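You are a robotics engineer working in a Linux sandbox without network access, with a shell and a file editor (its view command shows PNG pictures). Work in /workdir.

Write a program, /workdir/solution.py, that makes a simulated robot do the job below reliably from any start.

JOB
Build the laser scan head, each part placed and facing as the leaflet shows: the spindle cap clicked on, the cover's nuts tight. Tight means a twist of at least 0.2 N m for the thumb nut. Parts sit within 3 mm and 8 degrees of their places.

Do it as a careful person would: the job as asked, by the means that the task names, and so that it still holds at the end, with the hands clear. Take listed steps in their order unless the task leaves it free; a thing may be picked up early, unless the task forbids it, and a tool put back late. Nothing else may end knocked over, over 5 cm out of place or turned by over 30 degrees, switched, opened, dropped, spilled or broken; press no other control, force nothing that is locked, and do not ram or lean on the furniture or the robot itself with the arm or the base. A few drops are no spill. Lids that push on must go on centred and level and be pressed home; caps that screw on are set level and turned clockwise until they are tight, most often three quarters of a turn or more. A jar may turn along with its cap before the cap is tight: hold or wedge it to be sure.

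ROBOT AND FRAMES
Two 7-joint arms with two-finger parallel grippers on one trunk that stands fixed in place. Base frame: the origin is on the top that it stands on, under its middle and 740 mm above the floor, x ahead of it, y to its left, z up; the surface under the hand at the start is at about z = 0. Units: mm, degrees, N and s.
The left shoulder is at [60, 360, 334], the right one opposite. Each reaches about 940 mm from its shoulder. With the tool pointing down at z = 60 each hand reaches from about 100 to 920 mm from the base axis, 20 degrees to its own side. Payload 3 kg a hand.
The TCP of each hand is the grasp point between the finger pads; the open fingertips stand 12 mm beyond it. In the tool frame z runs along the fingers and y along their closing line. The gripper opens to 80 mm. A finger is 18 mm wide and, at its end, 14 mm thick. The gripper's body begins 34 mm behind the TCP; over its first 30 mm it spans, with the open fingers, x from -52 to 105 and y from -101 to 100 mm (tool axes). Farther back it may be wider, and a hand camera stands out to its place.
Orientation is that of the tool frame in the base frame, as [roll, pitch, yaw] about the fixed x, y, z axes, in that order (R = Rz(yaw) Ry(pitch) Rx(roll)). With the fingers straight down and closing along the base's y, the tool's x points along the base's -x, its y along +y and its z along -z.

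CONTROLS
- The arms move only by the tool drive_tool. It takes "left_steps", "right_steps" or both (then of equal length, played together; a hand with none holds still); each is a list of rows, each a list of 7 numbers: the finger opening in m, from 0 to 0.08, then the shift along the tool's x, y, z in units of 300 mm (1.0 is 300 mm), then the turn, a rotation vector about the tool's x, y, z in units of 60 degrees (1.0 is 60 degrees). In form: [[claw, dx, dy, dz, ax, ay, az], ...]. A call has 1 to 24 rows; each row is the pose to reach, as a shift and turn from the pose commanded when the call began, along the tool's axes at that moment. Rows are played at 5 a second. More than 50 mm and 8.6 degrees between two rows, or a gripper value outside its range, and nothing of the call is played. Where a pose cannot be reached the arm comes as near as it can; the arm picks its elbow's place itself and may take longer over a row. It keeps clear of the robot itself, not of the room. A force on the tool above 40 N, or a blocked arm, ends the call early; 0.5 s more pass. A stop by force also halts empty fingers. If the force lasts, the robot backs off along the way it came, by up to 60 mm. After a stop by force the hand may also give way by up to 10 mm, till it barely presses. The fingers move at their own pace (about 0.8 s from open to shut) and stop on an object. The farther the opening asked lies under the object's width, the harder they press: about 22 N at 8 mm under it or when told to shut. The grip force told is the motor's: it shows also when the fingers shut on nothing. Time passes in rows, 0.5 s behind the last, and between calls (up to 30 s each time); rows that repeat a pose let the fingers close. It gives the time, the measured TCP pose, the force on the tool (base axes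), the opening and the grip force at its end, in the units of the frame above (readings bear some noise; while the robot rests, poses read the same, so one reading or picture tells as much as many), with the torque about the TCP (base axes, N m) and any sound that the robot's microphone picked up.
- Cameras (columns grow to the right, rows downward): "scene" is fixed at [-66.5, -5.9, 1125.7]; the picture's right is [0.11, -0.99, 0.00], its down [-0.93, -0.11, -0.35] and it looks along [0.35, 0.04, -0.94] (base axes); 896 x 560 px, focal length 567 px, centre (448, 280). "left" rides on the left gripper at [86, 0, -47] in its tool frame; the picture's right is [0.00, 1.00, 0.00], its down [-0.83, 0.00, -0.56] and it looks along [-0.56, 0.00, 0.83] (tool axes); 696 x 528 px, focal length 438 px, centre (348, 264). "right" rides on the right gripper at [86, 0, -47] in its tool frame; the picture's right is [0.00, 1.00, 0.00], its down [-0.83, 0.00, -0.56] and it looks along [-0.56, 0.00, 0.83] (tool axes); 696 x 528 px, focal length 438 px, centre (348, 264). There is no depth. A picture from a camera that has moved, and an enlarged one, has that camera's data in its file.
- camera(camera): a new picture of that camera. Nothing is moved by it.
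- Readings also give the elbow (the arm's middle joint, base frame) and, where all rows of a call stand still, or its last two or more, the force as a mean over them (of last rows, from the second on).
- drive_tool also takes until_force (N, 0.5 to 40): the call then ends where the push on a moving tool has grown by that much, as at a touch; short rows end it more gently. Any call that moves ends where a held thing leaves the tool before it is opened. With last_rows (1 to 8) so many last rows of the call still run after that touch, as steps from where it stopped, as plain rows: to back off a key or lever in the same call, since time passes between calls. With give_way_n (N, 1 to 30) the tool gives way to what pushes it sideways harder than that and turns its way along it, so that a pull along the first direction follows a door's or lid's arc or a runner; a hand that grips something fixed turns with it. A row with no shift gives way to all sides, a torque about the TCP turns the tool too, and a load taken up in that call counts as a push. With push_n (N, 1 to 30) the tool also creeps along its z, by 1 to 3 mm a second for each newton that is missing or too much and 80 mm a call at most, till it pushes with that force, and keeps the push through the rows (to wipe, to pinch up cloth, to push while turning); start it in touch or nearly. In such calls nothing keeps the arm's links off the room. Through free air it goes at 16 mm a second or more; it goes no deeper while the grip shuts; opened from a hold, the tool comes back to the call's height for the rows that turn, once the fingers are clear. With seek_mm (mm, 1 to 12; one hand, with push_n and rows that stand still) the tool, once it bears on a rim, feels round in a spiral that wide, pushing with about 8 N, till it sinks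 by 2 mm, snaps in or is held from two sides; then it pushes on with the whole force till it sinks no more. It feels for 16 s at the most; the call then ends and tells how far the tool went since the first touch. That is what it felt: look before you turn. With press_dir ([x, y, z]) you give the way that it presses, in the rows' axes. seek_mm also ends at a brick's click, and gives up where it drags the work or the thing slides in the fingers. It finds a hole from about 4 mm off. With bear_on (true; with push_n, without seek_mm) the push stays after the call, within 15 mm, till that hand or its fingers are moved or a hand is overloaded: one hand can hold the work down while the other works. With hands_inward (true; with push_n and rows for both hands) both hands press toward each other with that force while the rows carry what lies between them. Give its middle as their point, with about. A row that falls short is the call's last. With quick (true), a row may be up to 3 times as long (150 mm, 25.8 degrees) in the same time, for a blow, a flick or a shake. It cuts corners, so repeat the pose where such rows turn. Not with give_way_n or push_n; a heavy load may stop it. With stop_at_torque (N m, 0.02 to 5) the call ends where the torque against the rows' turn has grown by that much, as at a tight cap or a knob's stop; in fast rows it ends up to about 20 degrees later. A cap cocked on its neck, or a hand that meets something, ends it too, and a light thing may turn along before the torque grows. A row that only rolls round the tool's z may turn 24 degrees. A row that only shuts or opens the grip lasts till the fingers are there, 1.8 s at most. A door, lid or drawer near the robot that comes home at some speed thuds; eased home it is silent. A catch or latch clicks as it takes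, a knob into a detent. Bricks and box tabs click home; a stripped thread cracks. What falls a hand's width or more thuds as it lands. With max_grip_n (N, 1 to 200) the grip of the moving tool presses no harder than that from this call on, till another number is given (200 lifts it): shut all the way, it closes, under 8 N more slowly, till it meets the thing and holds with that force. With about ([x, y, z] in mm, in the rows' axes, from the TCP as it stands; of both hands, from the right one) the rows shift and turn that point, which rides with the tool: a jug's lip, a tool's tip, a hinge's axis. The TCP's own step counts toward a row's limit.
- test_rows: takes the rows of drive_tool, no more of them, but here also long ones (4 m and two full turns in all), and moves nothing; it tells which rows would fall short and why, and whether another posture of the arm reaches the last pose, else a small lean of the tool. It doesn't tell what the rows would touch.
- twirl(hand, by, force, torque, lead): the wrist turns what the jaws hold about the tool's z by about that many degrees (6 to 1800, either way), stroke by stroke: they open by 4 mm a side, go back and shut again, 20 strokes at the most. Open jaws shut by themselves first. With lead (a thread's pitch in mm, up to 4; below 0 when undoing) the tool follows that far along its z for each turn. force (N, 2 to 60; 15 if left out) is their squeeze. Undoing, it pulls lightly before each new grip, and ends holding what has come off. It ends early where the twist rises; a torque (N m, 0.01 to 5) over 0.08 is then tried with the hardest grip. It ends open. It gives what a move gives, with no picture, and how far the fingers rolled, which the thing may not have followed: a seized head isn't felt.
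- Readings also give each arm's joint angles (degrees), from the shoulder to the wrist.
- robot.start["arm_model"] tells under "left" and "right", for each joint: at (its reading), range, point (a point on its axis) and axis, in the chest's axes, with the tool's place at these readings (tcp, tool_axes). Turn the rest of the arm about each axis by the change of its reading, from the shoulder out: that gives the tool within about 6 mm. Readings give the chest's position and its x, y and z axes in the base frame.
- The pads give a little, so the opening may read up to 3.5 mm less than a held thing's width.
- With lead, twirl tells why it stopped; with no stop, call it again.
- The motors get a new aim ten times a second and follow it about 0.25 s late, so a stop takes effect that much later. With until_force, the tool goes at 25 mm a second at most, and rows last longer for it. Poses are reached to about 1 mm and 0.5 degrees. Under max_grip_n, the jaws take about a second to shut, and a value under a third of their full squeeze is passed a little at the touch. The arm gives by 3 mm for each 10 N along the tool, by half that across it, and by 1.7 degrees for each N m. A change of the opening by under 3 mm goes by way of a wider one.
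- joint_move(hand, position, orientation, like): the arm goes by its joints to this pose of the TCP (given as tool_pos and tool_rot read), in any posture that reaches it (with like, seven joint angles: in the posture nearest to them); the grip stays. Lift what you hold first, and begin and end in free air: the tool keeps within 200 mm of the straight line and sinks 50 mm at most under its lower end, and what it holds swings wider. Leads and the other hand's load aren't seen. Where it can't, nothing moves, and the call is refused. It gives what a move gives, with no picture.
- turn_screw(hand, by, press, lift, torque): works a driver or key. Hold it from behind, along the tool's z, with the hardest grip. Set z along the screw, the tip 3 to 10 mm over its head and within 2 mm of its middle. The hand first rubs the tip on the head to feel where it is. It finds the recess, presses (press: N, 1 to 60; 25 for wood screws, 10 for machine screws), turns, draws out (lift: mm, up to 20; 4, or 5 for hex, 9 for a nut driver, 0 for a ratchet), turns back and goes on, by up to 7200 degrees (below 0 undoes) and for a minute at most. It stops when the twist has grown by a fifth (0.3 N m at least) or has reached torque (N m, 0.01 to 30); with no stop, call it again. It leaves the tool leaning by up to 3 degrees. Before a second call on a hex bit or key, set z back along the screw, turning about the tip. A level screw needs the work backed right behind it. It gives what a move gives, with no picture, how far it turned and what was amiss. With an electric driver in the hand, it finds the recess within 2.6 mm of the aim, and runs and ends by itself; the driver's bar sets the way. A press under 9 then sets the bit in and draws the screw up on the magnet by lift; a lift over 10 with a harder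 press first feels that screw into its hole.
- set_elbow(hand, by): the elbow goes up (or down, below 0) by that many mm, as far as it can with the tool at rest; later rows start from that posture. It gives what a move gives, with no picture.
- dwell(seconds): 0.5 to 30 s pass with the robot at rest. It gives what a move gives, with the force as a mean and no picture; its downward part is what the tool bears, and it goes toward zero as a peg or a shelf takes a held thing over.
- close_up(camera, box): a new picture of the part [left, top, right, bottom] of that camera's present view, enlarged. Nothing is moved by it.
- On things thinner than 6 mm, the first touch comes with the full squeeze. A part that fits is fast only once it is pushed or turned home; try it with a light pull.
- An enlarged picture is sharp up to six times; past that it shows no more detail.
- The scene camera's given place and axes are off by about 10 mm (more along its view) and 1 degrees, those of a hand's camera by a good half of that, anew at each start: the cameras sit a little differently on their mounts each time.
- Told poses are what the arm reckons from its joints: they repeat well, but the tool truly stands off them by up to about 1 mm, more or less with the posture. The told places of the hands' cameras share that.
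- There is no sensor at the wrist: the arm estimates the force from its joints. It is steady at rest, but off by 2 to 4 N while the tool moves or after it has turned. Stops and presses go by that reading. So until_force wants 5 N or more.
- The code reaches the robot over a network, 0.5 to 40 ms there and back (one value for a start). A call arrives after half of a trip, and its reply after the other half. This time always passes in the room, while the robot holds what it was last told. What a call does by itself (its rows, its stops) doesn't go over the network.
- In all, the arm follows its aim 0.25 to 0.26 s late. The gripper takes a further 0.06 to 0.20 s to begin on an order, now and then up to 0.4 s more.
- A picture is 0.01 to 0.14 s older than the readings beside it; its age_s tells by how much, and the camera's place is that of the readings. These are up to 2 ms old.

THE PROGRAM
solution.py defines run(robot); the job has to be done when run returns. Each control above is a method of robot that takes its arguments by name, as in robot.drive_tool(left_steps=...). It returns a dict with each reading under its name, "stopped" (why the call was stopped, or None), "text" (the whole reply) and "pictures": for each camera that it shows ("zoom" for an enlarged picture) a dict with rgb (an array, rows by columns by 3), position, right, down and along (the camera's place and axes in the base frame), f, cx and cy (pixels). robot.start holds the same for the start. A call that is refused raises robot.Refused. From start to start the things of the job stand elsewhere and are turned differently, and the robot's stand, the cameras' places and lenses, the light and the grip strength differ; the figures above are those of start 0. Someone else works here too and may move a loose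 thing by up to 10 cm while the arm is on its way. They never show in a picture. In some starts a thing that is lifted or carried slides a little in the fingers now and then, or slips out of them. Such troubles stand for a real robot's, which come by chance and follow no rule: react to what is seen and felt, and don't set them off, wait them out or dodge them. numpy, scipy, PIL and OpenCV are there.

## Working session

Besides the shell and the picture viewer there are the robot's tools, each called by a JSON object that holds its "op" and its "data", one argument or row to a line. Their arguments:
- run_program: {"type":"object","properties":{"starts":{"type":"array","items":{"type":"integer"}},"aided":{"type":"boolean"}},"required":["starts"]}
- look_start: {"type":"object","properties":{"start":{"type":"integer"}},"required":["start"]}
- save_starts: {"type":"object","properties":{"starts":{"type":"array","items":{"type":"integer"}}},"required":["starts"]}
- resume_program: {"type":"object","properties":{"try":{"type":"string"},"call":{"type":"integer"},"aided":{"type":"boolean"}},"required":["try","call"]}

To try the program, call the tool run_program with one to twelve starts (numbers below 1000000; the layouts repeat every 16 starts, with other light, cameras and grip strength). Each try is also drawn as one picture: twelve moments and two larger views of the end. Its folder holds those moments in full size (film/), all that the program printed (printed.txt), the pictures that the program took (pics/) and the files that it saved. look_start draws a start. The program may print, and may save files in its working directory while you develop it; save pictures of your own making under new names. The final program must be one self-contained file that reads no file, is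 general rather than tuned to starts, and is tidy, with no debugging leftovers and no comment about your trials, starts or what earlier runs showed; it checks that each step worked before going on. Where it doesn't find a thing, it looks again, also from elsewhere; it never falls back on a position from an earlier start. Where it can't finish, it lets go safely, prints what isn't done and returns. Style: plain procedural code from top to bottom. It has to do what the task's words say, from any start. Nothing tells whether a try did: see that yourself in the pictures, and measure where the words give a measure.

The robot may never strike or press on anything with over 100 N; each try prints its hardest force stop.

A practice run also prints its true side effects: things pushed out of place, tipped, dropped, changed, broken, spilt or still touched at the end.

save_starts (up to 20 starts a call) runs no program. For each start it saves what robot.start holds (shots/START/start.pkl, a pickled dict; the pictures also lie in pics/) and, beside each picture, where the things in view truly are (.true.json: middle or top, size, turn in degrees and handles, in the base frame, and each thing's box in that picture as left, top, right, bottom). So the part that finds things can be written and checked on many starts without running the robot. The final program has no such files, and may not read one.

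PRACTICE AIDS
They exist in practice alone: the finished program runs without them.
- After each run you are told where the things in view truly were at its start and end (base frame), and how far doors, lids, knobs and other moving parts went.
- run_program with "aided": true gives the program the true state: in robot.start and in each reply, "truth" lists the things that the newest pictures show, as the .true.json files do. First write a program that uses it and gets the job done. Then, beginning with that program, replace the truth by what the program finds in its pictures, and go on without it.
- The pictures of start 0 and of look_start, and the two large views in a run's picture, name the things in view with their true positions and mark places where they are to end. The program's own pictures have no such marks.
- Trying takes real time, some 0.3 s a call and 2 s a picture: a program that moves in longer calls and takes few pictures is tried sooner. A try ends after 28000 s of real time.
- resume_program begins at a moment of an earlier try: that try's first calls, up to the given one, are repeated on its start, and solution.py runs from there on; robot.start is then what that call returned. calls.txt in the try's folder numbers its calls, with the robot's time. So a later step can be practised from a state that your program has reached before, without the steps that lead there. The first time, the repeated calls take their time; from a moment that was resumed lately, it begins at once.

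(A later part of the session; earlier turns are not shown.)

```bash
cd /workdir && cat src/20_edges.py src/30_arm.py
```

```text
# ---------------------------------------------------------------- fitting models to the edges in pictures

def project(view, points):
    """Pixels of points that are given in the camera's frame."""
    return points[..., :2] / np.maximum(points[..., 2:], 1.0) * view["f"] + view["centre"]


def sample(image, pixels):
    flat = pixels.reshape(len(pixels), -1, 2).astype(np.float32)
    values = cv2.remap(image, flat, None, cv2.INTER_LINEAR, borderMode=cv2.BORDER_REPLICATE)
    return values.reshape(*pixels.shape[:-1], *image.shape[2:])


def edge_points(view, model, placed, screens=()):
    """The edge points of a model at this pose that show in the view, with their pixels and normals there.

    screens are (model, pose) of things that may hide it.
    """
    placed = inverse(view["camera"]) @ placed
    shown = shown_edges(model, inverse(placed)[:3, 3])
    points = apply(placed, model["points"][shown])
    pixels = project(view, points)
    height, width = view["image"].shape[:2]
    keep = (points[:, 2] > 20) & (pixels > 3).all(1) & (pixels < (width - 4, height - 4)).all(1)
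    keep[keep] = view["clear"][pixels[keep, 1].astype(int), pixels[keep, 0].astype(int)] > 0
    for screen, where in screens:
        if keep.any():
            back = inverse(where) @ view["camera"]
            keep[keep] = ~hidden(screen, apply(back, points[keep]), back[:3, 3])
    along = project(view, points + 0.1 * model["tangents"][shown] @ placed[:3, :3].T) - pixels
    keep &= np.linalg.norm(along, axis=1) > 0.02 * view["f"] / points[:, 2]
    along = unit(along[keep])
    return shown[keep], pixels[keep], np.c_[-along[:, 1], along[:, 0]]


def edges_across(view, pixels, normals, reach):
    """Up to three edges that cross each normal: their offsets from the pixel and their strengths (0 to 1)."""
    offsets = np.arange(-int(reach) - 3, int(reach) + 3.1, 0.5)
    along = np.c_[normals[:, 1], -normals[:, 0]]
    line = pixels[:, None] + offsets[:, None] * normals[:, None]
    profile = sum(sample(view["image"], line + side * along[:, None]) for side in (-1.5, 0, 1.5)) / 3
    step = np.linalg.norm(profile[:, 4:] - profile[:, :-4], axis=2)
    level = np.linalg.norm(profile[:, 2:-2], axis=2)
    before, here, after = step[:, :-2], step[:, 1:-1], step[:, 2:]
    contrast = np.where((here > before) & (here >= after), here / (view["noise"] + 0.04 * level[:, 1:-1]), 0)
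    best = np.argsort(-contrast, 1)[:, :3]
    before, here, after, contrast = (np.take_along_axis(a, best, 1) for a in (before, here, after, contrast))
    fine = 0.25 * (after - before) / np.maximum(2 * here - before - after, 1e-3)
    return offsets[3:-3][best] + np.clip(fine, -0.25, 0.25), contrast ** 2 / (contrast ** 2 + 4) * (contrast > 0.8)


def fit(model, views, start, spread, reaches, screens=(), pivot=None):
    """Moves a model from the pose start till it lies on the edges in the views.

    spread tells how far it may be expected to shift along and turn about the axes of the pose pivot (by default,
    its own), reaches how far to search (mm) in each round. Returns the pose, and the share of its edges that were found.
    """
    pivot = start if pivot is None else pivot
    spread, numbers = np.array(spread, float), np.zeros(6)

    def place(values):
        return pivot @ nudge(values) @ inverse(pivot) @ start

    for reach in reaches:
        found = []
        for view in views:
            shown, pixels, normals = edge_points(view, model, place(numbers), screens)
            if len(shown) > 3:
                points = [apply(inverse(view["camera"]) @ place(numbers + little), model["points"][shown]) for little in np.eye(6) / 100]
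                width = np.clip(reach * view["f"] / np.median(points[0][:, 2]), 1.5, 40)
                slopes = ((project(view, np.array(points)) - pixels) * normals).sum(2).T * 100
                found.append((slopes, *edges_across(view, pixels, normals, width), np.full(len(shown), width)))
        if not found:
            return start, 0.0
        slopes, offsets, strengths, widths = (np.concatenate(column) for column in zip(*found))
        change = np.zeros(6)
        for share in (0.6, 0.45, 0.35, 0.3, 0.3):
            misses = offsets - (slopes @ change)[:, None]
            blur = np.maximum(share * widths, 0.6)
            belief = strengths * np.exp(-0.5 * (misses / blur[:, None]) ** 2)
            weights = belief / (belief.sum(1, keepdims=True) + 0.15) / blur[:, None] ** 2 / 4
            firmness = slopes.T @ (slopes * weights.sum(1)[:, None]) + np.diag(spread ** -2.0)
            change += np.linalg.solve(firmness, slopes.T @ (weights * misses).sum(1) - (numbers + change) / spread ** 2)
        numbers = numbers + change
    near = np.abs(offsets - (slopes @ change)[:, None]) < np.maximum(1.0, 0.5 * widths[:, None])
    return place(numbers), float(np.minimum(1, 2 * (strengths * near).max(1)).sum() / (len(near) + 5))
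# ---------------------------------------------------------------- the arms' kinematics

# Balls that cover each link of an arm that stands straight up: link, x, y, z from the shoulder, radius.
ARM_BALLS = np.array([
    (0, 0, 0, -153, 60), (0, 0, -30, -75, 60), (0, 0, -70, 0, 62),
    (1, 0, 70, 0, 62), (1, 0, 30, 77, 60), (1, 0, 0, 147, 60),
    (2, 0, 0, 227, 60), (2, 40, 25, 277, 60), (2, 82, 55, 316, 58),
    (3, 82, -55, 316, 58), (3, 40, -25, 357, 60), (3, 0, 0, 412, 60),
    (4, 0, 0, 467, 60), (4, 0, 40, 527, 50), (4, 0, 80, 587, 36), (4, 0, 88, 647, 38), (4, 0, 80, 700, 50),
    (5, 0, 0, 700, 52), (5, -88, 0, 677, 50), (5, -88, 0, 732, 50),
    (6, -88, 0, 777, 48), (6, -33, 0, 787, 32), (6, -25, 0, 825, 18), (6, 7, 0, 848, 24),
    (6, -88, -74, 812, 32), (6, -88, 74, 812, 32), (6, -88, 0, 820, 36),
    (6, -88, -76, 848, 30), (6, -88, -38, 845, 32), (6, -88, 38, 845, 32), (6, -88, 76, 848, 30),
    (6, -88, -30, 895, 22), (6, -88, 30, 895, 22)], float)
BALL_LINK = ARM_BALLS[:, 0].astype(int)
BALL_RADIUS = ARM_BALLS[:, 4]
OF_GRIPPER = ARM_BALLS[:, 3] > 800


def read_arm(start, hand):
    model = start["arm_model"][hand]
    chest = pose(start["chest position"], np.array(start["chest axes"]).T)
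    tool = pose(model["tcp"], Rotation.from_matrix(np.array(model["tool_axes"]).T).as_matrix())
    arm = {"at": np.array(model["at"]), "range": np.array(model["range"]), "tool": chest @ tool,
           "points": apply(chest, model["point"]), "axes": unit(np.array(model["axis"]) @ chest[:3, :3].T)}
    upright = link_motions(arm, np.zeros(7))[0]
    arm["tool"] = upright[6] @ arm["tool"]
    arm["points"] = np.array([apply(m, p) for m, p in zip(upright, arm["points"])])
    arm["axes"] = np.array([m[:3, :3] @ a for m, a in zip(upright, arm["axes"])])
    arm["at"] = np.zeros(7)
    arm["shoulder"] = arm["points"][1]
    return arm


def link_motions(arm, joints):
    """For rows of joint angles: how each of the seven links has moved from where the model has it."""
    angles = np.radians(np.atleast_2d(joints) - arm["at"])
    motion = np.tile(np.eye(4), (len(angles), 1, 1))
    motions = []
    for point, axis, angle in zip(arm["points"], arm["axes"], angles.T):
        cross = np.cross(np.eye(3), axis)
        step = np.tile(np.eye(4), (len(angles), 1, 1))
        step[:, :3, :3] += np.sin(angle)[:, None, None] * cross + (1 - np.cos(angle))[:, None, None] * (cross @ cross)
        step[:, :3, 3] = point - step[:, :3, :3] @ point
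        motion = motion @ step
        motions.append(motion)
    return np.stack(motions, 1)


def tool_poses(arm, joints):
    return link_motions(arm, joints)[:, 6] @ arm["tool"]


def ball_centres(arm, joints):
    motions = link_motions(arm, joints)[:, BALL_LINK]
    return np.einsum("nbij,bj->nbi", motions[..., :3, :3], ARM_BALLS[:, 1:4] + arm["shoulder"]) + motions[..., :3, 3]


def solve_joints(arm, targets, seeds, rounds=30):
    """Joint angles near the seeds that put the tool at the targets, and which of them got there."""
    joints = np.array(np.atleast_2d(seeds), float)
    low, high = arm["range"][:, 0] + 3, arm["range"][:, 1] - 3
    ease = np.array([1.0, 1.0, 0.5, 1.0, 0.5, 1.0, 1.0])
    targets = np.broadcast_to(targets, (len(joints), 4, 4))
    for _ in range(rounds):
        motions = link_motions(arm, joints)
        tool = motions[:, 6] @ arm["tool"]
        twist = Rotation.from_matrix(targets[:, :3, :3] @ tool[:, :3, :3].transpose(0, 2, 1)).as_rotvec()
        error = np.hstack([targets[:, :3, 3] - tool[:, :3, 3], 300 * twist])
        miss = np.linalg.norm(error, axis=1)
        if miss.max() < 0.3:
            break
        axes = np.einsum("njab,jb->nja", motions[..., :3, :3], arm["axes"])
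        points = np.einsum("njab,jb->nja", motions[..., :3, :3], arm["points"]) + motions[..., :3, 3]
        jacobian = np.concatenate([np.cross(axes, tool[:, None, :3, 3] - points), 300 * axes], 2)
        pull = np.einsum("nja,na->nj", jacobian, error)
        free = ease * ~(((joints <= low) & (pull < 0)) | ((joints >= high) & (pull > 0)))
        jacobian = jacobian * free[..., None]
        normal = jacobian.transpose(0, 2, 1) @ jacobian + 60 * np.eye(6)
        step = np.degrees(free * (jacobian @ np.linalg.solve(normal, error[..., None]))[..., 0])
        step /= np.maximum(1, np.abs(step).max(1, keepdims=True) / 25)
        joints = np.clip(joints + step, low, high)
    return joints, miss < 1.0


def postures(arm, target):
    """Joint angles that put the tool at the target, from plain ones to ones with a twisted wrist."""
    away = target[:3, 3] - 200 * target[:3, 2] - arm["shoulder"]
    bearing = np.degrees(np.arctan2(away[1], away[0]))
    reach = np.clip(np.hypot(away[0], away[1]), 250, 800)
    bend = [np.interp(reach, (250, 500, 800), column) for column in ((-10, 15, 70), (160, 130, 40), (25, 35, 65))]
    sense = arm["axes"][0, 2]
    seeds = []
    for wrist in (0, 45, -45, 90, -90, 135, -135):
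        for elbow in (0, 45, -45):
            roll = (yaw_of(target) - 180 - bearing) * -sense - wrist
            for lap in (-360, 0, 360):
                last = (roll + 225) % 360 - 225 + lap
                if arm["range"][6, 0] - 50 < last < arm["range"][6, 1] + 50:
                    seeds.append((bearing * sense - elbow, bend[0], elbow, bend[1], wrist, bend[2], last))
    joints, reached = solve_joints(arm, target, seeds)
    return joints[reached]


def strain(arm, joints):
    """How awkward postures are: twisted, or near a joint's end."""
    joints = np.atleast_2d(joints)
    room = np.minimum(joints - arm["range"][:, 0], arm["range"][:, 1] - joints)
    return (np.abs(joints[:, 2]) / 60) ** 2 + (np.abs(joints[:, 4]) / 70) ** 2 + (np.maximum(0, 1 - room / 14) ** 2).sum(1) * 4
```

```bash
cd /workdir && cat src/40_motion.py src/45_views.py
```

```text
# ---------------------------------------------------------------- moving the arms

FINGER = prism([(0, 12), (14.5, 12), (26.5, -22), (26.5, -35), (0, -35)], (-9.5, 9.5), 0)
HAND_SOLIDS = [prism([(a * x, b * y) for x, y in ((32, 35), (20, 103)) for a in (-1, 1) for b in (-1, 1)], (-100, -34)),
               box((-53, -28), (-18, 18), (-83, -44)), prism([(25, -100), (86, -83), (106, -69), (93, -48), (25, -85)], (-22, 22), 1)]
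FINGER_MODEL, HAND_MODEL = build([(FINGER, GREY)], 8), build([(corners, GREY) for corners in HAND_SOLIDS], 8)
LEAFLET_ZONE = np.array([(480 + 20 * k, y, min(40 * k, 270)) for k in range(15) for y in range(-400, 400, 20)], float)
PARKED = np.array([0, -42, 0, 100, 0, 122, 0], float)


def other(hand):
    return HANDS[1 - HANDS.index(hand)]


def call(cell, control, **arguments):
    """Calls a control of the robot and keeps its readings."""
    reply = getattr(cell["robot"], control)(**arguments)
    if "left_tool_pos" in reply:
        cell["readings"] = reply
    return reply


def tool_pose(cell, hand):
    readings = cell["readings"]
    return pose(readings[hand + "_tool_pos"], Rotation.from_euler("xyz", readings[hand + "_tool_rot"], degrees=True).as_matrix())


def joints_now(cell, hand):
    return np.array(cell["readings"][hand + "_joint angles"], float)


def grip_width(cell, hand):
    return cell["readings"][hand + "_grip_width"]


def finger_solids(opening):
    return [(FINGER + (0, opening / 2, 0)) * (1, side, 1) for side in (-1, 1)]


def stand_solids(cell):
    """The feet of the arms, and the camera pole with its foot and bracket."""
    foot = np.vstack([prism(ring(76), (0, 15)), prism(ring(62), (140,)), box((-155, 12), (-99, 99), (0, 15))])
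    pole = np.vstack([prism(ring(18, 12) + (15 - 0.2 * z, 0), (z,)) for z in (105, 900)])
    return [foot + (*arm["shoulder"][:2], 0) for arm in cell["arms"].values()] + [
        prism(ring(52), (0, 52)), box((-35, 35), (-32, 32), (52, 88)), box((-110, 70), (-28, 28), (88, 105)), pole]


def surroundings(cell, without=()):
    """A search tree of points on the robot's stand and on the things on the bench."""
    unknown = [] if "leaflet" in cell["things"] else [LEAFLET_ZONE]
    return cKDTree(np.vstack([cell["stand"]] + unknown + [apply(placed, BODIES[kind_of(name)]) for name, placed in cell["things"].items()
                                                          if name not in without]), balanced_tree=False, compact_nodes=False)


def wall_distance(cell, points):
    """How far points lie from the walls and the bench."""
    return np.min([points @ wall[:3] + wall[3] for wall in cell["walls"]] + [points[..., 2]], 0)


def free_space(cell, scene, points, bound):
    return np.minimum(wall_distance(cell, points), scene.query(points, distance_upper_bound=bound)[0])


def hand_clearance(cell, scene, tool, opening):
    """The least distance of the gripper from its surroundings; the fingers may come near the bench."""
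    points = apply(inverse(tool), scene.data[scene.query_ball_point(apply(tool, (0, 0, -50)), 135)])
    folded = np.c_[points[:, 0], np.abs(points[:, 1]) - opening / 2, points[:, 2]]
    return min(distances(HAND_MODEL, points).min(initial=30), distances(FINGER_MODEL, folded).min(initial=30),
               wall_distance(cell, apply(tool, HAND_MODEL["corners"])).min())


def body_distance(cell, hand, joints, centres, radii):
    """For rows of joint angles: the least distance of a row of balls from the arm's own shoulder and from the other arm."""
    inner = BALL_LINK <= 1
    own = np.linalg.norm(centres[:, :, None] - ball_centres(cell["arms"][hand], joints)[:, None, inner], axis=3) - BALL_RADIUS[inner]
    twin = ball_centres(cell["arms"][other(hand)], joints_now(cell, other(hand)))[0]
    twin = np.linalg.norm(centres[:, :, None] - twin, axis=3) - BALL_RADIUS - 25 * ~inner
    return (np.minimum(own.min(2) + 1000 * (radii < 0), twin.min(2)) - np.abs(radii)).min(1)


def arm_clearance(cell, hand, scene, joints):
    """For rows of joint angles: the arm's least distance from the robot, and that of its links from the surroundings."""
    centres = ball_centres(cell["arms"][hand], joints)
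    links = (BALL_LINK >= 2) & ~OF_GRIPPER
    least = (free_space(cell, scene, centres[:, links], 110) - BALL_RADIUS[links]).min(1)
    radii = np.where(BALL_LINK >= 4, BALL_RADIUS, -BALL_RADIUS)
    return np.minimum(least, body_distance(cell, hand, joints, centres[:, BALL_LINK >= 2], radii[BALL_LINK >= 2]))


def thinned(points, count):
    return points[::len(points) // count + 1]


def way_clearance(cell, hand, scene, joints):
    """The same for an arm on its way, with its gripper and what that holds."""
    tools = tool_poses(cell["arms"][hand], joints)

    def carried(points):
        return np.einsum("nij,pj->npi", tools[:, :3, :3], points) + tools[:, None, :3, 3]

    gripper = np.vstack([HAND_MODEL["corners"], thinned(HAND_MODEL["points"], 90), *finger_solids(cell["opening"][hand])])
    least = np.minimum(arm_clearance(cell, hand, scene, joints), free_space(cell, scene, carried(gripper), 40).min(1) - 3)
    if cell["held"][hand]:
        name, hold = cell["held"][hand]
        load = carried(apply(hold, thinned(BODIES[kind_of(name)], 150 if name == "clear cover" else 30)))
        least = np.minimum(least, free_space(cell, scene, load, 40).min(1))
        least = np.minimum(least, body_distance(cell, hand, joints, load, np.zeros(load.shape[1])))
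    return least


def way_is_free(cell, hand, scene, start, end):
    """Whether the joints can run evenly from start to end; near its ends the way may be as tight as they are."""
    count = int(np.abs(end - start)[:6].max() / 2 + abs(end - start)[6] / 5) + 3
    clearance = way_clearance(cell, hand, scene, np.linspace(start, end, count))
    steps = np.arange(count)
    wanted = np.minimum(18, np.minimum(clearance[0] + np.maximum(steps - 6, 0), clearance[-1] + np.maximum(steps[::-1] - 6, 0)) - 3)
    return bool((clearance >= wanted).all())


def ways(cell, hand, goal):
    """Free ways to the goal posture as lists of postures, the most direct first."""
    arm, start = cell["arms"][hand], joints_now(cell, hand)
    scene, verdicts = surroundings(cell), {}

    def free(a, b):
        key = (a.tobytes(), b.tobytes())
        if key not in verdicts:
            verdicts[key] = way_is_free(cell, hand, scene, a, b)
        return verdicts[key]

    def roomy(stops, room):
        return list(stops[way_clearance(cell, hand, scene, stops) > room]) if len(stops) else []

    def aside(joints):
        tool = tool_poses(arm, joints)[0]
        outward = unit([*(tool[:2, 3] - arm["shoulder"][:2]), 0])
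        moves = [(0, 0, 50), (0, 0, 130), 70 * outward + (0, 0, 30), 150 * outward + (0, 0, 80), (0, 0, 130) - 90 * outward]
        found, reached = solve_joints(arm, np.array([shift(*move) @ tool for move in moves]), np.tile(joints, (len(moves), 1)))
        return roomy(found[reached], min(18, way_clearance(cell, hand, scene, joints[None])[0] - 1))

    middle = (start + goal) / 2
    inward = 25 * np.sign(-arm["shoulder"][1] * arm["axes"][0, 2])
    hubs = roomy(np.array([(first, second, 0, fourth, 0, 180 - second - fourth, roll) for first in (middle[0], inward)
                           for second, fourth in ((-8, 142), (-25, 135)) for roll in (middle[6], start[6], goal[6])], float), 25)
    leaving, arriving = [[]] + [[j] for j in aside(start)], [[]] + [[j] for j in aside(goal)]
    options = [[start, *a, *hub, *b, goal] for a in leaving for b in arriving for hub in [[]] + [[h] for h in hubs]]
    options.sort(key=lambda way: (np.abs(np.diff(way, axis=0)) * (1, 1, 1, 1, 0.6, 0.6, 0.3)).max(1).sum() + 25 * len(way))
    return (way for way in options if all(free(a, b) for a, b in zip(way, way[1:])))


def short_legs(arm, start, end):
    """Splits an even run of the joints into legs on each of which the tool keeps near a straight line."""
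    path = tool_poses(arm, np.linspace(start, end, 13))[:, :3, 3]
    bow = np.linalg.norm(path - np.linspace(path[0], path[-1], 13), axis=1).max()
    if bow < 90 and path[:, 2].min() > min(path[0, 2], path[-1, 2]) - 25:
        return [end]
    return short_legs(arm, start, (start + end) / 2) + short_legs(arm, (start + end) / 2, end)


def run_leg(cell, hand, joints, aim):
    """Moves the arm by its joints, or along a line where that is refused and the leg is short. Returns the reply or None."""
    angles = Rotation.from_matrix(aim[:3, :3]).as_euler("xyz", degrees=True)
    try:
        return call(cell, "joint_move", hand=hand, position=aim[:3, 3].tolist(), orientation=angles.tolist(), like=joints.tolist())
    except cell["robot"].Refused:
        distance, angle = gap(tool_pose(cell, hand), aim)
        short = distance < 190 and angle < 10 and np.abs(joints - joints_now(cell, hand)).max() < 45
        return glide(cell, hand, aim) if short and can_glide(cell, hand, aim) else None


def travel(cell, hand, goal, target=None):
    """Takes the arm to a posture, with the tool exactly at target if given. Tells whether it got there without a stop."""
    arm, barred = cell["arms"][hand], []
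    for _ in range(6):
        way = next((way for way in ways(cell, hand, goal) if not any(
            np.abs(a - from_).max() < 8 and np.abs(b - to).max() < 8 for a, b in zip(way, way[1:]) for from_, to in barred)), None)
        if way is None:
            return False
        for a, b, leg in [(a, b, leg) for a, b in zip(way, way[1:]) for leg in short_legs(arm, a, b)]:
            reply = run_leg(cell, hand, leg, target if target is not None and leg is goal else tool_poses(arm, leg)[0])
            if reply is None:
                barred += [(a, b), (joints_now(cell, hand), b)]
                break
            if reply["stopped"]:
                return False
        else:
            return True
    return False


def choose_posture(cell, hand, scene, targets, margin):
    """The best posture at the first target from which the tool can go on through the others: (cost, joints)."""
    arm = cell["arms"][hand]
    first = joints = postures(arm, targets[0])
    if not len(first):
        return np.inf, None
    costs, clearance = strain(arm, joints), arm_clearance(cell, hand, scene, joints)
    for target in targets[1:]:
        moved, reached = solve_joints(arm, target, joints)
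        costs = np.maximum(costs, strain(arm, moved)) + np.where(reached, (np.abs(moved - joints)[:, :6].max(1) / 40) ** 2, np.inf)
        clearance, joints = np.minimum(clearance, arm_clearance(cell, hand, scene, moved)), moved
    costs = costs + np.where(clearance > margin, (np.maximum(0, 35 - clearance) / 15) ** 2, np.inf)
    costs = costs + np.abs(first - joints_now(cell, hand)).max(1) / 600
    return costs.min(), first[costs.argmin()]


def free_posture(cell, hand, target):
    """The best posture with the tool at a pose in free air: (cost, joints)."""
    scene = surroundings(cell)
    return choose_posture(cell, hand, scene, [target], 15) if hand_clearance(cell, scene, target, 80) > 20 else (np.inf, None)


def reach(cell, hand, target):
    cost, posture = free_posture(cell, hand, target)
    return np.isfinite(cost) and travel(cell, hand, posture, target)


def park(cell, hand):
    if np.abs(joints_now(cell, hand) - PARKED)[:4].max() > 12:
        travel(cell, hand, np.r_[PARKED[:6], np.clip(joints_now(cell, hand)[6], -120, 60)])


def rows_to(cell, hand, target, stride):
    move = inverse(tool_pose(cell, hand)) @ target
    count = int(max(np.linalg.norm(move[:3, 3]) / stride, np.linalg.norm(turn_vector(move)) / 7)) + 1
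    count = min(count, 24)
    return [[cell["opening"][hand] / 1000, *(move[:3, 3] * k / count / 300).tolist(), *(turn_vector(move) * k / count / 60).tolist()]
            for k in range(1, count + 1)]


def glide(cell, hand, target, stride=25, **options):
    """Moves the tool along a straight line, by stride mm a row."""
    return call(cell, "drive_tool", **{hand + "_steps": rows_to(cell, hand, target, stride)}, **options)


def can_glide(cell, hand, target):
    return "short" not in call(cell, "test_rows", **{hand + "_steps": rows_to(cell, hand, target, 30)})["text"]


def set_fingers(cell, hand, opening, **options):
    cell["opening"][hand] = float(np.clip(opening, 0, 80))
    return call(cell, "drive_tool", **{hand + "_steps": [[cell["opening"][hand] / 1000, 0, 0, 0, 0, 0, 0]]}, **options)

# ---------------------------------------------------------------- pictures

LENS = np.array([85.7, 0, -47.7])
SIGHT = np.array([-0.5616, 0, 0.8274])
BALL_POINTS = 1.08 * unit([(a, b, c) for a in (-1, 0, 1) for b in (-1, 0, 1) for c in (-1, 0, 1) if a or b or c])


def camera_offset(start, hand):
    """How far the told place of a hand's camera lies off that of its tool, beyond the mount's own measure."""
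    tool = pose(start[hand + "_tool_pos"], Rotation.from_euler("xyz", start[hand + "_tool_rot"], degrees=True).as_matrix())
    return np.array(start["pictures"][hand]["position"]) - apply(tool, LENS)


def blind(view, solids, margin=0.0):
    """Marks the parts of a view where these convex solids show as of no use."""
    for corners in solids:
        corners = apply(inverse(view["camera"]), corners[:, None] + margin * BALL_POINTS).reshape(-1, 3)
        if corners[:, 2].min() > 5:
            cv2.fillConvexPoly(view["clear"], cv2.convexHull(np.clip(project(view, corners), -2e4, 2e4).astype(np.int32)), 0)


def place_camera(cell, view):
    """Works out where the view's camera stood, and where in its picture the robot is in the way."""
    view["camera"] = view["told"] @ cell["mounts"][view["hand"]]
    view["clear"] = np.ones(view["image"].shape[:2], np.uint8)
    balls = []
    for hand, arm in cell["arms"].items():
        links = BALL_LINK < (5 if hand == view["hand"] else 7)
        balls.append(np.c_[ball_centres(arm, view["joints"][hand])[0], BALL_RADIUS][links])
    blind(view, [ball[:3] + ball[3] * BALL_POINTS for ball in np.vstack(balls)] + stand_solids(cell), 3)
    blind(view, [apply(view["tool"], corners) for corners in finger_solids(view["width"])])


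def make_view(cell, hand, picture):
    axes = Rotation.from_matrix(np.array([picture["right"], picture["down"], picture["along"]]).T).as_matrix()
    told = pose(np.array(picture["position"]) - cell["offsets"][hand], axes)
    image = cv2.GaussianBlur(picture["rgb"].astype(np.float32), (0, 0), 0.6)
    grain = np.median(np.linalg.norm(image[::3, 2::3][:, :200] - image[::3, :-2:3][:, :200], axis=2))
    view = {"hand": hand, "told": told, "image": image, "f": picture["f"], "noise": 1.0 + 0.6 * grain,
            "centre": np.array([picture["cx"], picture["cy"]]) - 0.5, "tool": tool_pose(cell, hand),
            "width": grip_width(cell, hand), "joints": {side: joints_now(cell, side) for side in HANDS}}
    place_camera(cell, view)
    return view


def take_view(cell, hand):
    return make_view(cell, hand, call(cell, "camera", camera=hand)["pictures"][hand])


def join_pictures(first, second, axis):
    """Joins two pictures edge to edge; the brighter one is dimmed to the other's exposure."""
    a, b = first.take([-2, -1], axis).mean(axis), second.take([0, 1], axis).mean(axis)
    usable = (np.minimum(a, b) > 8) & (np.maximum(a, b) < 250)
    gain = np.array([np.median(a[ok, k] / b[ok, k]) if ok.sum() > 30 else np.nan for k, ok in enumerate(usable.T)])
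    gain = np.where(np.isnan(gain), np.nanmedian(np.r_[gain, 1.0]), gain).astype(np.float32)
    return np.concatenate([first / gain, second] if gain.mean() > 1 else [first, second * gain], axis)


def take_sharp_view(cell, hand):
    """A view of twice the sharpness, put together from four enlarged quarters."""
    height, width = cell["picture size"][hand]
    quarters = [[call(cell, "close_up", camera=hand, box=[x, y, x + width // 2, y + height // 2])["pictures"]["zoom"]
                 for x in (0, width // 2)] for y in (0, height // 2)]
    halves = [join_pictures(*(quarter["rgb"].astype(np.float32) for quarter in row), 1) for row in quarters]
    return make_view(cell, hand, dict(quarters[0][0], rgb=join_pictures(*halves, 0)))


def looking_at(point, yaw, distance, lean=0.0):
    """The tool pose whose camera has the point in the middle of its picture."""
    tool = downward((0, 0, 0), yaw, lean)
    return shift(*(np.asarray(point) - apply(tool, LENS + distance * SIGHT))) @ tool
```

```bash
cd /workdir && cat src/50_search.py src/60_survey.py
```

```text
# ---------------------------------------------------------------- searching the bench

# How a face of each colour counts where the picture is dark, red, light or plain; first for faces that look up.
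COLOUR_VOTES = np.array([[(1, -1, -1, -0.8), (-0.8, 1.5, -1, -0.8), (-1, -1, 1, -0.4), (-0.4, -0.6, 0.2, 0), (0, -0.6, 0, 0), (-0.6, -1, 0.5, 0)],
                         [(1, -1, -1, -0.8), (-0.5, 1.5, -1, -0.8), (-0.6, -1, 0.4, 0), (-0.3, -0.6, 0.2, 0), (0.3, -0.6, 0, 0), (-0.5, -1, 0.3, 0)]],
                        np.float32)[:, [0, 2, 1, 3, 4, 5, 0]]


def soft_step(values):
    return 0.5 + 0.5 * np.tanh(values)


def bench_maps(view, centre, size, step):
    """What a view shows of a level square of size x size cells of step mm.

    The layers are: the two parts of the edges' doubled direction, dark, red, light, plain, and in sight.
    """
    ticks = (np.arange(2 * size) - size + 0.5) * step / 2 - step / 2
    back = inverse(view["camera"])
    grid = apply(back, centre) + ticks[None, :, None] * back[:3, 0] + ticks[:, None, None] * back[:3, 1]
    pixels = project(view, grid).astype(np.float32)
    seen = cv2.resize(cv2.remap(view["clear"], pixels, None, cv2.INTER_NEAREST).astype(np.float32), (size, size), interpolation=cv2.INTER_AREA)
    seen = cv2.erode((seen > 0.99).astype(np.float32), np.ones((3, 3)))
    if seen.sum() < 0.02 * seen.size:
        return np.zeros((7, size, size), np.float32)
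    patch = cv2.resize(sample(view["image"], pixels), (size, size), interpolation=cv2.INTER_AREA)
    smooth = cv2.GaussianBlur(np.log(patch + 30), (0, 0), 0.7)
    across, along = (cv2.Sobel(smooth, cv2.CV_32F, *order) / 8 for order in ((1, 0), (0, 1)))
    twice = np.array([(across ** 2 - along ** 2).sum(2), (2 * across * along).sum(2)])
    twice /= np.hypot(*twice) + 0.06 ** 2
    r, g, b = np.log((patch + 8) / (np.median(patch[seen > 0], 0) + 8)).transpose(2, 0, 1)
    red = soft_step((r + b - 0.9 * g - 0.35) / 0.15) * soft_step((r - g - 0.1) / 0.1)
    dark, light = soft_step((-g - 0.8) / 0.2) * (1 - red), soft_step((g - 0.3) / 0.12)
    return np.array([*twice, dark, red, light, np.maximum(1 - dark - red - light, 0), np.ones_like(seen)], np.float32) * seen


def stencil(view, model, placed, centre, size, step):
    """How the layers of bench_maps count for a model at this pose."""
    eye = view["camera"][:3, 3]

    def flat(points):
        return (eye + (points - eye) * ((centre[2] - eye[2]) / (points[:, 2:] - eye[2])))[:, :2]

    own_eye = apply(inverse(placed), eye)
    shown = shown_edges(model, own_eye)
    points = apply(placed, model["points"][shown])
    edge = flat(points)
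    along = flat(points + model["tangents"][shown] * model["lengths"][shown, None] @ placed[:3, :3].T) - edge
    length, angle = np.hypot(*along.T), 2 * np.arctan2(along[:, 0], -along[:, 1])
    edge_votes = np.zeros((len(edge), 7))
    edge_votes[:, [0, 1, 6]] = np.c_[np.cos(angle), np.sin(angle), np.full(len(edge), -0.3)] * length[:, None] * 5 * step
    facing = (unit(own_eye - model["skin"]) * model["skin normals"]).sum(1)
    shown = np.flatnonzero(facing > 0.1)
    shown = shown[~hidden(model, model["skin"][shown], own_eye)]
    sideways = (model["skin normals"][shown] @ placed[2, :3] < 0.8).astype(int)
    skin_votes = np.zeros((len(shown), 7))
    skin_votes[:, 2:6] = COLOUR_VOTES[sideways, model["skin colours"][shown]] * facing[shown, None] * model["patch"]
    points = np.vstack([points, apply(placed, model["skin"][shown])])
    low = points[:, 2] < centre[2] + 45
    cells = np.rint((flat(points[low]) - centre[:2]) / step).astype(int) % size
    layers = np.zeros((size, size, 7), np.float32)
    np.add.at(layers, (cells[:, 1], cells[:, 0]), np.vstack([edge_votes, skin_votes])[low])
    return layers.transpose(2, 0, 1)


def search(views, options, centre, span, step):
    """Lays models on the bench within span mm of centre and tells how well they match the views.

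    options are (model, poses about the origin). For each the best (score, pose) is returned.
    """
    centre = np.array(centre, float)
    size = fft.next_fast_len(int(2 * (span + 1.2 * max(model["radius"] for model, _ in options) + 10) / step), True)
    maps = [(view, bench_maps(view, centre, size, step)) for view in views]
    ticks = (np.arange(size) - size // 2) * step
    inside = np.hypot(ticks[:, None], ticks) <= span
    maps = [(view, layers) for view, layers in maps if layers[6][inside].any()]
    sight = sum((cv2.dilate(layers[6], np.ones((int(24 / step),) * 2)) for _, layers in maps), np.zeros((size, size)))
    inside &= sum(layers[6] for _, layers in maps) > 0
    sight = np.maximum(sight, 1)
    spectra = [(view, fft.rfft2(layers)) for view, layers in maps]
    results = []
    for model, poses in options:
        best = (-np.inf, None)
        for rest in poses if spectra else ():
            placed = shift(*centre[:2]) @ rest
            total = sum((spectrum * fft.rfft2(stencil(view, model, placed, centre, size, step)).conj()).sum(0) for view, spectrum in spectra)
            scores = np.where(inside, fft.irfft2(total, (size, size)) / sight, -np.inf)
            row, column = np.unravel_index(scores.argmax(), scores.shape)
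            if scores[row, column] > best[0]:
                best = (scores[row, column], shift(ticks[column], ticks[row]) @ placed)
        results.append(best)
    return results


def spots_of_interest(cell, views):
    """Places on the bench where the views agree that there is something."""
    centre, size, step = np.array([330.0, 40, 15]), 660, 2.0
    maps = np.array([bench_maps(view, centre, size, step) for view in views])
    spread = ndimage.gaussian_filter(np.array([np.hypot(maps[:, 0], maps[:, 1]), maps[:, 0], maps[:, 1], maps[:, 6]]), 13 / step, axes=(2, 3))
    busy, sight = np.maximum(spread[0] - np.hypot(spread[1], spread[2]), 0), spread[3]
    busy = (np.sqrt(busy * sight).sum(0) / (sight.sum(0) + 0.1)) ** 2
    rows, columns = np.nonzero((busy == cv2.dilate(busy, np.ones((15, 15)))) & (busy > 0.05))
    spots = centre + step * np.c_[columns - size // 2, rows - size // 2, 0 * rows]
    on_bench = (spots[:, 0] > 20) & (spots[:, 0] < 680) & np.all([spots @ wall[:3] + wall[3] > 15 for wall in cell["walls"]], 0)
    return spots[on_bench][np.argsort(-busy[rows, columns][on_bench])]


def close_in(views, model, placed, step):
    """Repeats a search round the pose that it found, with finer turns."""
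    for span, turns in ((16 * step, (-1, 0, 1)), (5 * step, (-0.5, 0, 0.5))):
        angle = np.degrees(3 * step / model["radius"])
        rests = [turn(z=share * angle) @ shift(*-placed[:2, 3]) @ placed for share in turns]
        (score, found), = search(views, [(model, rests)], (*placed[:2, 3], 15), span, step)
        placed = placed if found is None else found
    return score, placed


def right_wall(views):
    """Where the wall on the right meets the bench: the longest straight edge along x out there."""
    centre, size, step = np.array([400.0, -620, 0]), 240, 2.5
    maps = sum(bench_maps(view, centre, size, step) for view in views)
    edge = -maps[0].sum(1) / (maps[6].sum(1) + 40)
    rows = centre[1] + step * (np.arange(size) - size // 2)
    best = np.argmax(np.where(rows < -470, ndimage.uniform_filter1d(edge, 3), -1))
    return rows[best], edge[best]

# ---------------------------------------------------------------- finding the things

# For each hand: places on the bench to look at, and the direction of the tool's x for it.
SURVEY = {"right": [(430, -300, 165), (270, -260, 0)], "left": [(440, 0, 180), (420, 380, 180), (260, 380, 0), (240, 40, -20)]}
ON_BENCH = (4, 4, 0.05, 0.05, 0.05, 8)


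def look_round(cell):
    """Views of the whole bench; each round is taken from other places than the last."""
    along, turned = [(0, 0), (50, 35), (-30, -35)][cell["rounds"] % 3]
    cell["rounds"] += 1
    views = []
    for hand, stops in SURVEY.items():
        park(cell, other(hand))
        if grip_width(cell, hand) < 75:
            set_fingers(cell, hand, 80)
        for x, y, yaw in stops:
            if any(reach(cell, hand, looking_at((x, y + along, 0), yaw + share * turned, 480, 15)) for share in (1, -1, 0)):
                views.append(take_sharp_view(cell, hand))
    return views


def level(placed, height=0.0):
    return shift(*placed[:2, 3], height) @ turn(z=yaw_of(placed))


def set_chassis(cell, placed):
    cell["things"]["chassis"] = placed
    for name in cell["built"]:
        cell["things"][name] = placed @ HOMES[name]


def screens(cell, without):
    """The things that may hide another in a picture."""
    shown = [(MODELS[kind_of(name)], placed) for name, placed in cell["things"].items() if name not in (without, "leaflet")]
    return shown + [(MODELS[kind_of(held[0])], tool_pose(cell, hand) @ held[1]) for hand, held in cell["held"].items()
                    if held and held[0] != without]


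def search_each(views, kind, rests, centre, span, step):
    """Searches for a big thing view by view. Returns the best score, the pose and the view."""
    score, placed, view = max(((*search([view], [(MODELS[kind], rests)], centre, span, step)[0], view) for view in views), key=lambda r: r[0])
    return (score, placed, view) if score < 0 else (score, close_in([view], MODELS[kind], placed, 0.6 * step)[1], view)


def find_chassis(cell, views):
    score, placed, _ = search_each(views, "chassis", standing("chassis", 6), (300, -45, 15), 330, 4)
    if score > 15000:
        set_chassis(cell, placed)
    return score > 15000


def find_room(cell, views):
    """Finds the leaflet, the wall behind it and the wall on the right."""
    for view in views:
        blind(view, [apply(cell["things"]["chassis"], corners) for corners in MODELS["chassis"]["solids"]], 3)
    score, placed, _ = search_each(views, "leaflet", [turn(z=yaw) for yaw in range(-110, -69, 2)], (640, 0, 5), 260, 4)
    if score > 4000:
        placed = fit(MODELS["leaflet"], views, placed, (8, 8, 0.1, 0.1, 0.1, 1.5), (10, 7, 5, 3))[0]
        cell["things"]["leaflet"] = placed
        cell["walls"][1] = np.array([-1, 0, 0, placed[0, 3] + 95])
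    side, strength = right_wall(views)
    if strength > 0.3:
        cell["walls"][0] = np.array([0, 1, 0, -side - 8])


def calibration_poses(cell, hand):
    """Five tool poses that look at the chassis from different sides."""
    poses = []
    for k, side in enumerate(range(0, 360, 72)):
        options = [looking_at(cell["things"]["chassis"][:3, 3], side + more, 300, 28 * (k % 2)) for more in (0, 20, -20)]
        (cost, posture), tool = min(((free_posture(cell, hand, tool), tool) for tool in options), key=lambda r: r[0][0])
        poses += [(posture[6], tool)] if np.isfinite(cost) else []
    return [tool for _, tool in sorted(poses, key=lambda r: r[0])]


def calibrate(cell, hand):
    """Works out how a hand's camera truly sits on its mount, from views of the chassis."""
    park(cell, other(hand))
    sightings = []
    for tool in calibration_poses(cell, hand):
        if reach(cell, hand, tool):
            view = take_view(cell, hand)
            rests = [turn(z=yaw_of(cell["things"]["chassis"]) + more) for more in (-3, 0, 3)]
            score, placed, _ = search_each([view], "chassis", rests, (*cell["things"]["chassis"][:2, 3], 15), 40, 3)
            if score < 20000:
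                return False
            eye = view["camera"][:3, 3] - placed[:3, 3]
            placed, quality = max((fit(MODELS["chassis"], [view], shift(*unit(eye) * nearer) @ placed, (5, 5, 6, 1.2, 1.2, 1.5),
                                       (5, 4, 3, 2, 1.5, 1, 0.7, 0.5)) for nearer in (-8, 0, 8)), key=lambda r: r[1])
            note("sighting", hand, round(score), round(quality, 2))  # DEV
            if quality > 0.45:
                sightings.append((view["told"], inverse(view["camera"]) @ placed))
    chassis = level(cell["things"]["chassis"])

    def misses(numbers):
        errors = [inverse(chassis @ nudge(numbers[6:])) @ told @ nudge(numbers[:6]) @ seen for told, seen in sightings]
        return np.concatenate([np.r_[error[:3, 3], 4 * turn_vector(error)] for error in errors]
                              + [numbers * (0.02, 0.02, 0.02, 0.3, 0.3, 0.3, 0, 0, 1.5, 10, 10, 0)])

    if len(sightings) < 3:
        return False
    numbers = least_squares(misses, np.zeros(12)).x
    worst = np.abs(misses(numbers)[:-12]).max()
    note("mount", hand, numbers, "worst", round(worst, 2))  # DEV
    cell["mounts"][hand] = nudge(numbers[:6])
    set_chassis(cell, level(chassis @ nudge(numbers[6:])))
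    return worst < 1.6


def identify(views, spot):
    """Which small part stands near this spot: (score, kind, pose)."""
    results = search(views, [(MODELS[kind], standing(kind, 15)) for kind in SMALL_PARTS], spot, 36, 1.5)
    (score, placed), kind = max(zip(results, SMALL_PARTS), key=lambda r: r[0][0])
    if score > 200:
        score, placed = close_in(views, MODELS[kind], placed, 1.5)
    return score, kind, placed


def find_parts(cell, views):
    """Finds the parts that are not yet built in, in views of the whole bench."""
    things = cell["things"]
    wanted = [name for name in HOMES if name not in cell["built"]]
    for name in wanted:
        things.pop(name, None)
    for view in views:
        place_camera(cell, view)
        for name, placed in things.items():
            blind(view, [apply(placed, corners) for corners in MODELS[kind_of(name)]["solids"]], 6 if name == "leaflet" else 3)
    if "clear cover" in wanted:
        model = MODELS["clear cover"]
        (score, placed), = search(views, [(model, standing("clear cover", 3))], (320, -330, 12), 330, 2.5)
        if score > 1500:
            things["clear cover"] = level(fit(model, views, close_in(views, model, placed, 1.5)[1], ON_BENCH, (3, 2, 1.5, 1))[0])
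            for view in views:
                blind(view, [apply(things["clear cover"], corners) for corners in model["solids"]], 3)
    found = []
    for spot in spots_of_interest(cell, views):
        if all(score < 600 or np.linalg.norm(spot - placed[:3, 3]) > MODELS[kind]["radius"] + 12 for score, kind, placed in found):
            found.append(identify(views, spot))
    for score, kind, placed in sorted(found, key=lambda r: -r[0]):
        names = [name for name in wanted if kind_of(name) == kind and name not in things]
        if score > 300 and names and all(np.linalg.norm(placed[:2, 3] - taken[:2, 3]) > 20 for taken in things.values()):
            things[names[0]] = level(fit(MODELS[kind], views, placed, ON_BENCH, (2, 1.5, 1))[0])
            note(names[0], round(score), against(cell, names[0]))  # DEV


def take_stock(cell):
    """Looks over the whole bench and finds everything anew."""
    views = look_round(cell)
    if find_chassis(cell, views):
        find_parts(cell, views)


def get_bearings(cell):
    """Finds the chassis and the room, calibrates both cameras, and finds the parts."""
    calibrated = set()
    for _ in range(4):
        views = look_round(cell)
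        if find_chassis(cell, views):
            find_room(cell, views)
            calibrated |= {hand for hand in HANDS if hand not in calibrated and calibrate(cell, hand)}
            if len(calibrated) == len(HANDS):
                for view in views:
                    place_camera(cell, view)
                find_room(cell, views)
                find_parts(cell, views)
                return True
    return False
```

```bash
cd /workdir && cat src/65_plans.py src/90_run.py
```

```text
# ---------------------------------------------------------------- planning grips

HOVER = 90
OPEN_BY, LOOSEN_BY = 11, 8
UP = np.array([0.0, 0.0, HOVER])

# How far the fingers lean, and how far they stay short of the grip's place, so that their tips alone hold the part.
LEANS = [(lean, 0) for lean in (0, 15, -15, 30, -30, 42, -42, 50)] + [(lean, 7) for lean in (30, -30, 36, -36, 44, 52)]


def grips(kind, placed):
    """Ways to grip a part as it stands or lies, the plainest first: (cost, tool pose, width)."""
    ways = []
    for like in like_poses(kind, placed):
        for cost, position, yaw, width in GRIPS[kind]:
            closing = (like @ turn(z=yaw + 90))[:3, 0]
            for lean, short in LEANS if abs(closing[2]) < 0.1 else ():
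                for flip in (-90, 90)[:1 + SYMMETRY[kind] % 2]:
                    tool = downward(apply(like, position), np.degrees(np.arctan2(closing[1], closing[0])) + flip, lean)
                    offset = -short * unit([*tool[:2, 2], 0]) + (0, 0, max(0, 2.3 - apply(tool, FINGER)[:, 2].min()))
                    ways.append((cost + abs(lean) / 6 + short, shift(*offset) @ tool, width))
    return sorted(ways, key=lambda way: way[0])


def shifted(tool, offsets):
    return [shift(*offset) @ tool for offset in offsets]


def passes(scene, corners, offsets):
    """Whether a convex load can be shifted through these offsets; what it touches where it lies does not count."""
    def outside(corners):
        planes = ConvexHull(corners).equations
        return (points @ planes[:, :3].T + planes[:, 3]).max(1)

    points = scene.data[scene.query_ball_point(corners.mean(0), np.linalg.norm(np.ptp(corners, axis=0)) / 2 + np.abs(offsets).max() + 20)]
    points = points[outside(corners) > 4]
    return all(outside(np.vstack([corners + a, corners + b])).min(initial=9) > 3.5 for a, b in zip([np.zeros(3), *offsets], offsets))


def ways_out(scene, corners, back):
    """The offsets through which a load can be lifted away: straight back, or after a step from under what overhangs it."""
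    if passes(scene, corners, [back]):
        return [[back]]
    steps = np.c_[ring(45, 12), np.full(12, 12)]
    return [[step, step + back] for step in steps if passes(scene, corners, [step, step + back])]


def room_for(cell, scene, path, opening):
    """How much room the gripper has on straight lines through some poses."""
    least = np.inf
    for start, end in zip(path, path[1:]):
        for share in (1, 0.75, 0.5, 0.25, 0):
            if least > 0:
                least = min(least, hand_clearance(cell, scene, start + share * (end - start), opening))
    return least


def stance(cell, hand, scene, path, opening):
    """How hard it is for the hand to go through some poses, and from which posture it does so best."""
    room = room_for(cell, scene, path, opening)
    if room < 2 or any(side == hand and max(gap(path[1], failed)) < 10 for side, failed in cell["refused"]):
        return np.inf, None
    cost, posture = choose_posture(cell, hand, scene, path, 4)
    return cost + (max(0, 9 - room) / 4) ** 2, posture


def way_down(name, tool):
    """The poses that the tool goes through to set a part down; a nut on its stud is also turned."""
    turns = (15, 30) if kind_of(name) == "thumb nut" and tool[2, 3] > STUD_TOP else ()
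    return [shift(*UP) @ tool, tool] + [tool @ turn(z=angle) for angle in turns]


def parked(cell):
    """The cell as it will be when the idle arm has made room."""
    return {**cell, "readings": {hand + "_joint angles": PARKED for hand in HANDS}}


def plan_taking(cell, hand, scene, name, tool, width):
    """How the hand best comes down to a grip and lifts the part away; None if it can't."""
    corners = apply(cell["things"][name], HULLS[kind_of(name)])
    for back in [-HOVER * tool[:3, 2], UP][:1 + (tilt_of(tool) < 175)]:
        for way in ways_out(scene, corners, back) if room_for(cell, scene, shifted(tool, [back, 0 * UP]), width + OPEN_BY) > 2 else ():
            cost, posture = stance(cell, hand, scene, shifted(tool, [back, 0 * UP, *way[:-1]]), width + OPEN_BY)
            if np.isfinite(cost):
                return {"cost": cost + len(way) - 1, "hand": hand, "name": name, "grip": inverse(cell["things"][name]) @ tool,
                        "width": width, "posture": posture, "back": back, "way": way}
    return None


def choose_plan(cell, name, goals, limit=np.inf, upright=False):
    """The hand, the grip and the posture with which a part is best taken to one of the goal poses."""
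    cell, placed, scene = parked(cell), cell["things"][name], surroundings(cell, [name])
    known, best = {}, None

    def putting(hand, tool, opening):
        key = (hand, opening, (tool.round(1) + 0.0).tobytes())
        if key not in known:
            known[key] = stance(cell, hand, scene, way_down(name, tool), opening)[0]
        return known[key]

    for cost, tool, width in grips(kind_of(name), placed):
        for hand in HANDS if cost + 0.5 < limit and (tilt_of(inverse(placed) @ tool) > 178 or not upright) else ():
            plan = plan_taking(cell, hand, scene, name, tool, width)
            if plan and cost + plan["cost"] < limit:
                costs = [cost + plan["cost"] + putting(hand, goal @ plan["grip"], width + LOOSEN_BY) for goal in goals]
                if min(costs) < limit:
                    best, limit = {**plan, "cost": min(costs), "goal": goals[np.argmin(costs)]}, min(costs)
    return best


def plan_seating(cell, name, limit=np.inf):
    kind = kind_of(name)
    plan = choose_plan(cell, name, like_poses(kind, cell["things"]["chassis"] @ HOMES[name]), limit, kind == "thumb nut")
    return plan and {**plan, "deed": "seat"}


def free_spots(cell, name, near):
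    """Roomy places on the bench to stand a part on, the best first; near is where it comes from."""
    spots = box(np.arange(200, 541, 20), np.arange(-520, 521, 20), (25,))
    spots = spots[np.min([np.linalg.norm(spots[:, :2] - arm["shoulder"][:2], axis=1) for arm in cell["arms"].values()], 0) > 280]
    room = np.minimum(surroundings(cell, [name]).query(spots)[0], wall_distance(cell, spots + (0, 0, 500)) - 40) - MODELS[kind_of(name)]["radius"]
    worth = np.minimum(room, 90) - np.linalg.norm(spots - near, axis=1) / 20 - np.linalg.norm(spots - cell["things"]["chassis"][:3, 3], axis=1) / 12
    chosen = []
    for spot in spots[np.argsort(-worth)][room[np.argsort(-worth)] > 25]:
        if len(chosen) < 4 and all(np.linalg.norm(spot - taken) > 100 for taken in chosen):
            chosen.append(spot)
    return [shift(*spot[:2]) for spot in chosen]


def with_seating(cell, plan, limit):
    """A plan that moves a part on the bench, with the cost of seating it afterwards added; None above the limit."""
    after = plan and plan_seating({**cell, "things": {**cell["things"], plan["name"]: plan["goal"]}}, plan["name"], limit - plan["cost"])
    return after and {**plan, "cost": plan["cost"] + after["cost"]}


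def plan_moving(cell, name, limit=np.inf):
    """A plan to stand a part on a free spot from which it is easy to seat."""
    best = None
    for spot in free_spots(cell, name, cell["things"][name][:3, 3]):
        plan = with_seating(cell, choose_plan(cell, name, [spot @ turn(z=yaw) for yaw in range(0, 360, 45)], limit), limit)
        if plan:
            best, limit = {**plan, "deed": "stand"}, plan["cost"] - 2
    return best


def plan_pushing(cell, name, limit=np.inf):
    """A plan to push the cover by the side of its handle to where that is easier to grip."""
    placed, scene, best = cell["things"][name], surroundings(cell, [name]), None
    for like in like_poses(name, placed):
        for distance in (35, 55, 80):
            push = distance * like[:3, 1]
            for flip, lean in [(90, 0), (90, -15), (90, -30), (-90, 0), (-90, 15), (-90, 30)] * passes(scene, apply(placed, HULLS[name]), [push]):
                tool = downward(apply(like, (0, -23 - abs(lean) / 5, 20 + abs(lean) / 12)), yaw_of(like) + flip, lean)
                way = [push + 5 * like[:3, 1], push + UP]
                for hand in HANDS:
                    cost, posture = stance(parked(cell), hand, scene, shifted(tool, [UP, 0 * UP, *way]), 20 + OPEN_BY)
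                    plan = cost < limit and with_seating(cell, {
                        "cost": cost + abs(lean) / 10, "hand": hand, "name": name, "grip": inverse(placed) @ tool, "width": 20,
                        "posture": posture, "back": UP, "way": way, "goal": shift(*push) @ placed, "deed": "push"}, limit)
                    if plan:
                        best, limit = plan, plan["cost"] - 1
    return best


def next_move(cell, name):
    """What to do to get a part seated: to seat it, to move it to where that is easier, or to clear a neighbour away."""
    plan = plan_seating(cell, name)
    if plan is None or plan["cost"] > 9:
        plan = (plan_pushing if name == "clear cover" else plan_moving)(cell, name, plan["cost"] - 3 if plan else np.inf) or plan
    loose = {thing: gap(placed, cell["things"][name])[0] for thing, placed in cell["things"].items()
             if thing in HOMES and thing != name and thing not in cell["built"]}
    for neighbour in sorted(loose, key=loose.get):
        if plan is None and loose[neighbour] < MODELS[kind_of(name)]["radius"] + 140:
            plan = plan_moving(cell, neighbour)
    return plan

# ---------------------------------------------------------------- the job

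def set_up(robot):
    """All that the program knows. Until the room has been seen, it is taken to be as tight as it could be."""
    start = robot.start
    cell = {"robot": robot, "readings": start, "things": {}, "built": [], "rounds": 0,
            "arms": {hand: read_arm(start, hand) for hand in HANDS}, "held": dict.fromkeys(HANDS), "widths": {},
            "opening": dict.fromkeys(HANDS, 80.0), "mounts": {hand: np.eye(4) for hand in HANDS},
            "offsets": {hand: camera_offset(start, hand) for hand in HANDS},
            "picture size": {hand: start["pictures"][hand]["rgb"].shape[:2] for hand in HANDS},
            "walls": [np.array([0, 1, 0, 490.0]), np.array([-1, 0, 0, 750.0])], "refused": []}
    collars = [prism(ring(101) + arm["shoulder"][:2], (32, 150)) for arm in cell["arms"].values()]
    stand = build([(corners, GREY) for corners in stand_solids(cell) + collars], 4.0)
    cell["stand"] = np.vstack([stand["points"], stand["skin"]])
    return cell


def raise_hands(cell):
    for hand in HANDS:
        glide(cell, hand, shift(z=400 - tool_pose(cell, hand)[2, 3]) @ tool_pose(cell, hand), 40)


def run(robot):
    cell = set_up(robot)
    raise_hands(cell)
    if get_bearings(cell):
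        for name in HOMES:
            if not install(cell, name):
                print("Not done:", name)
                break
    for hand in HANDS:
        park(cell, hand)
```

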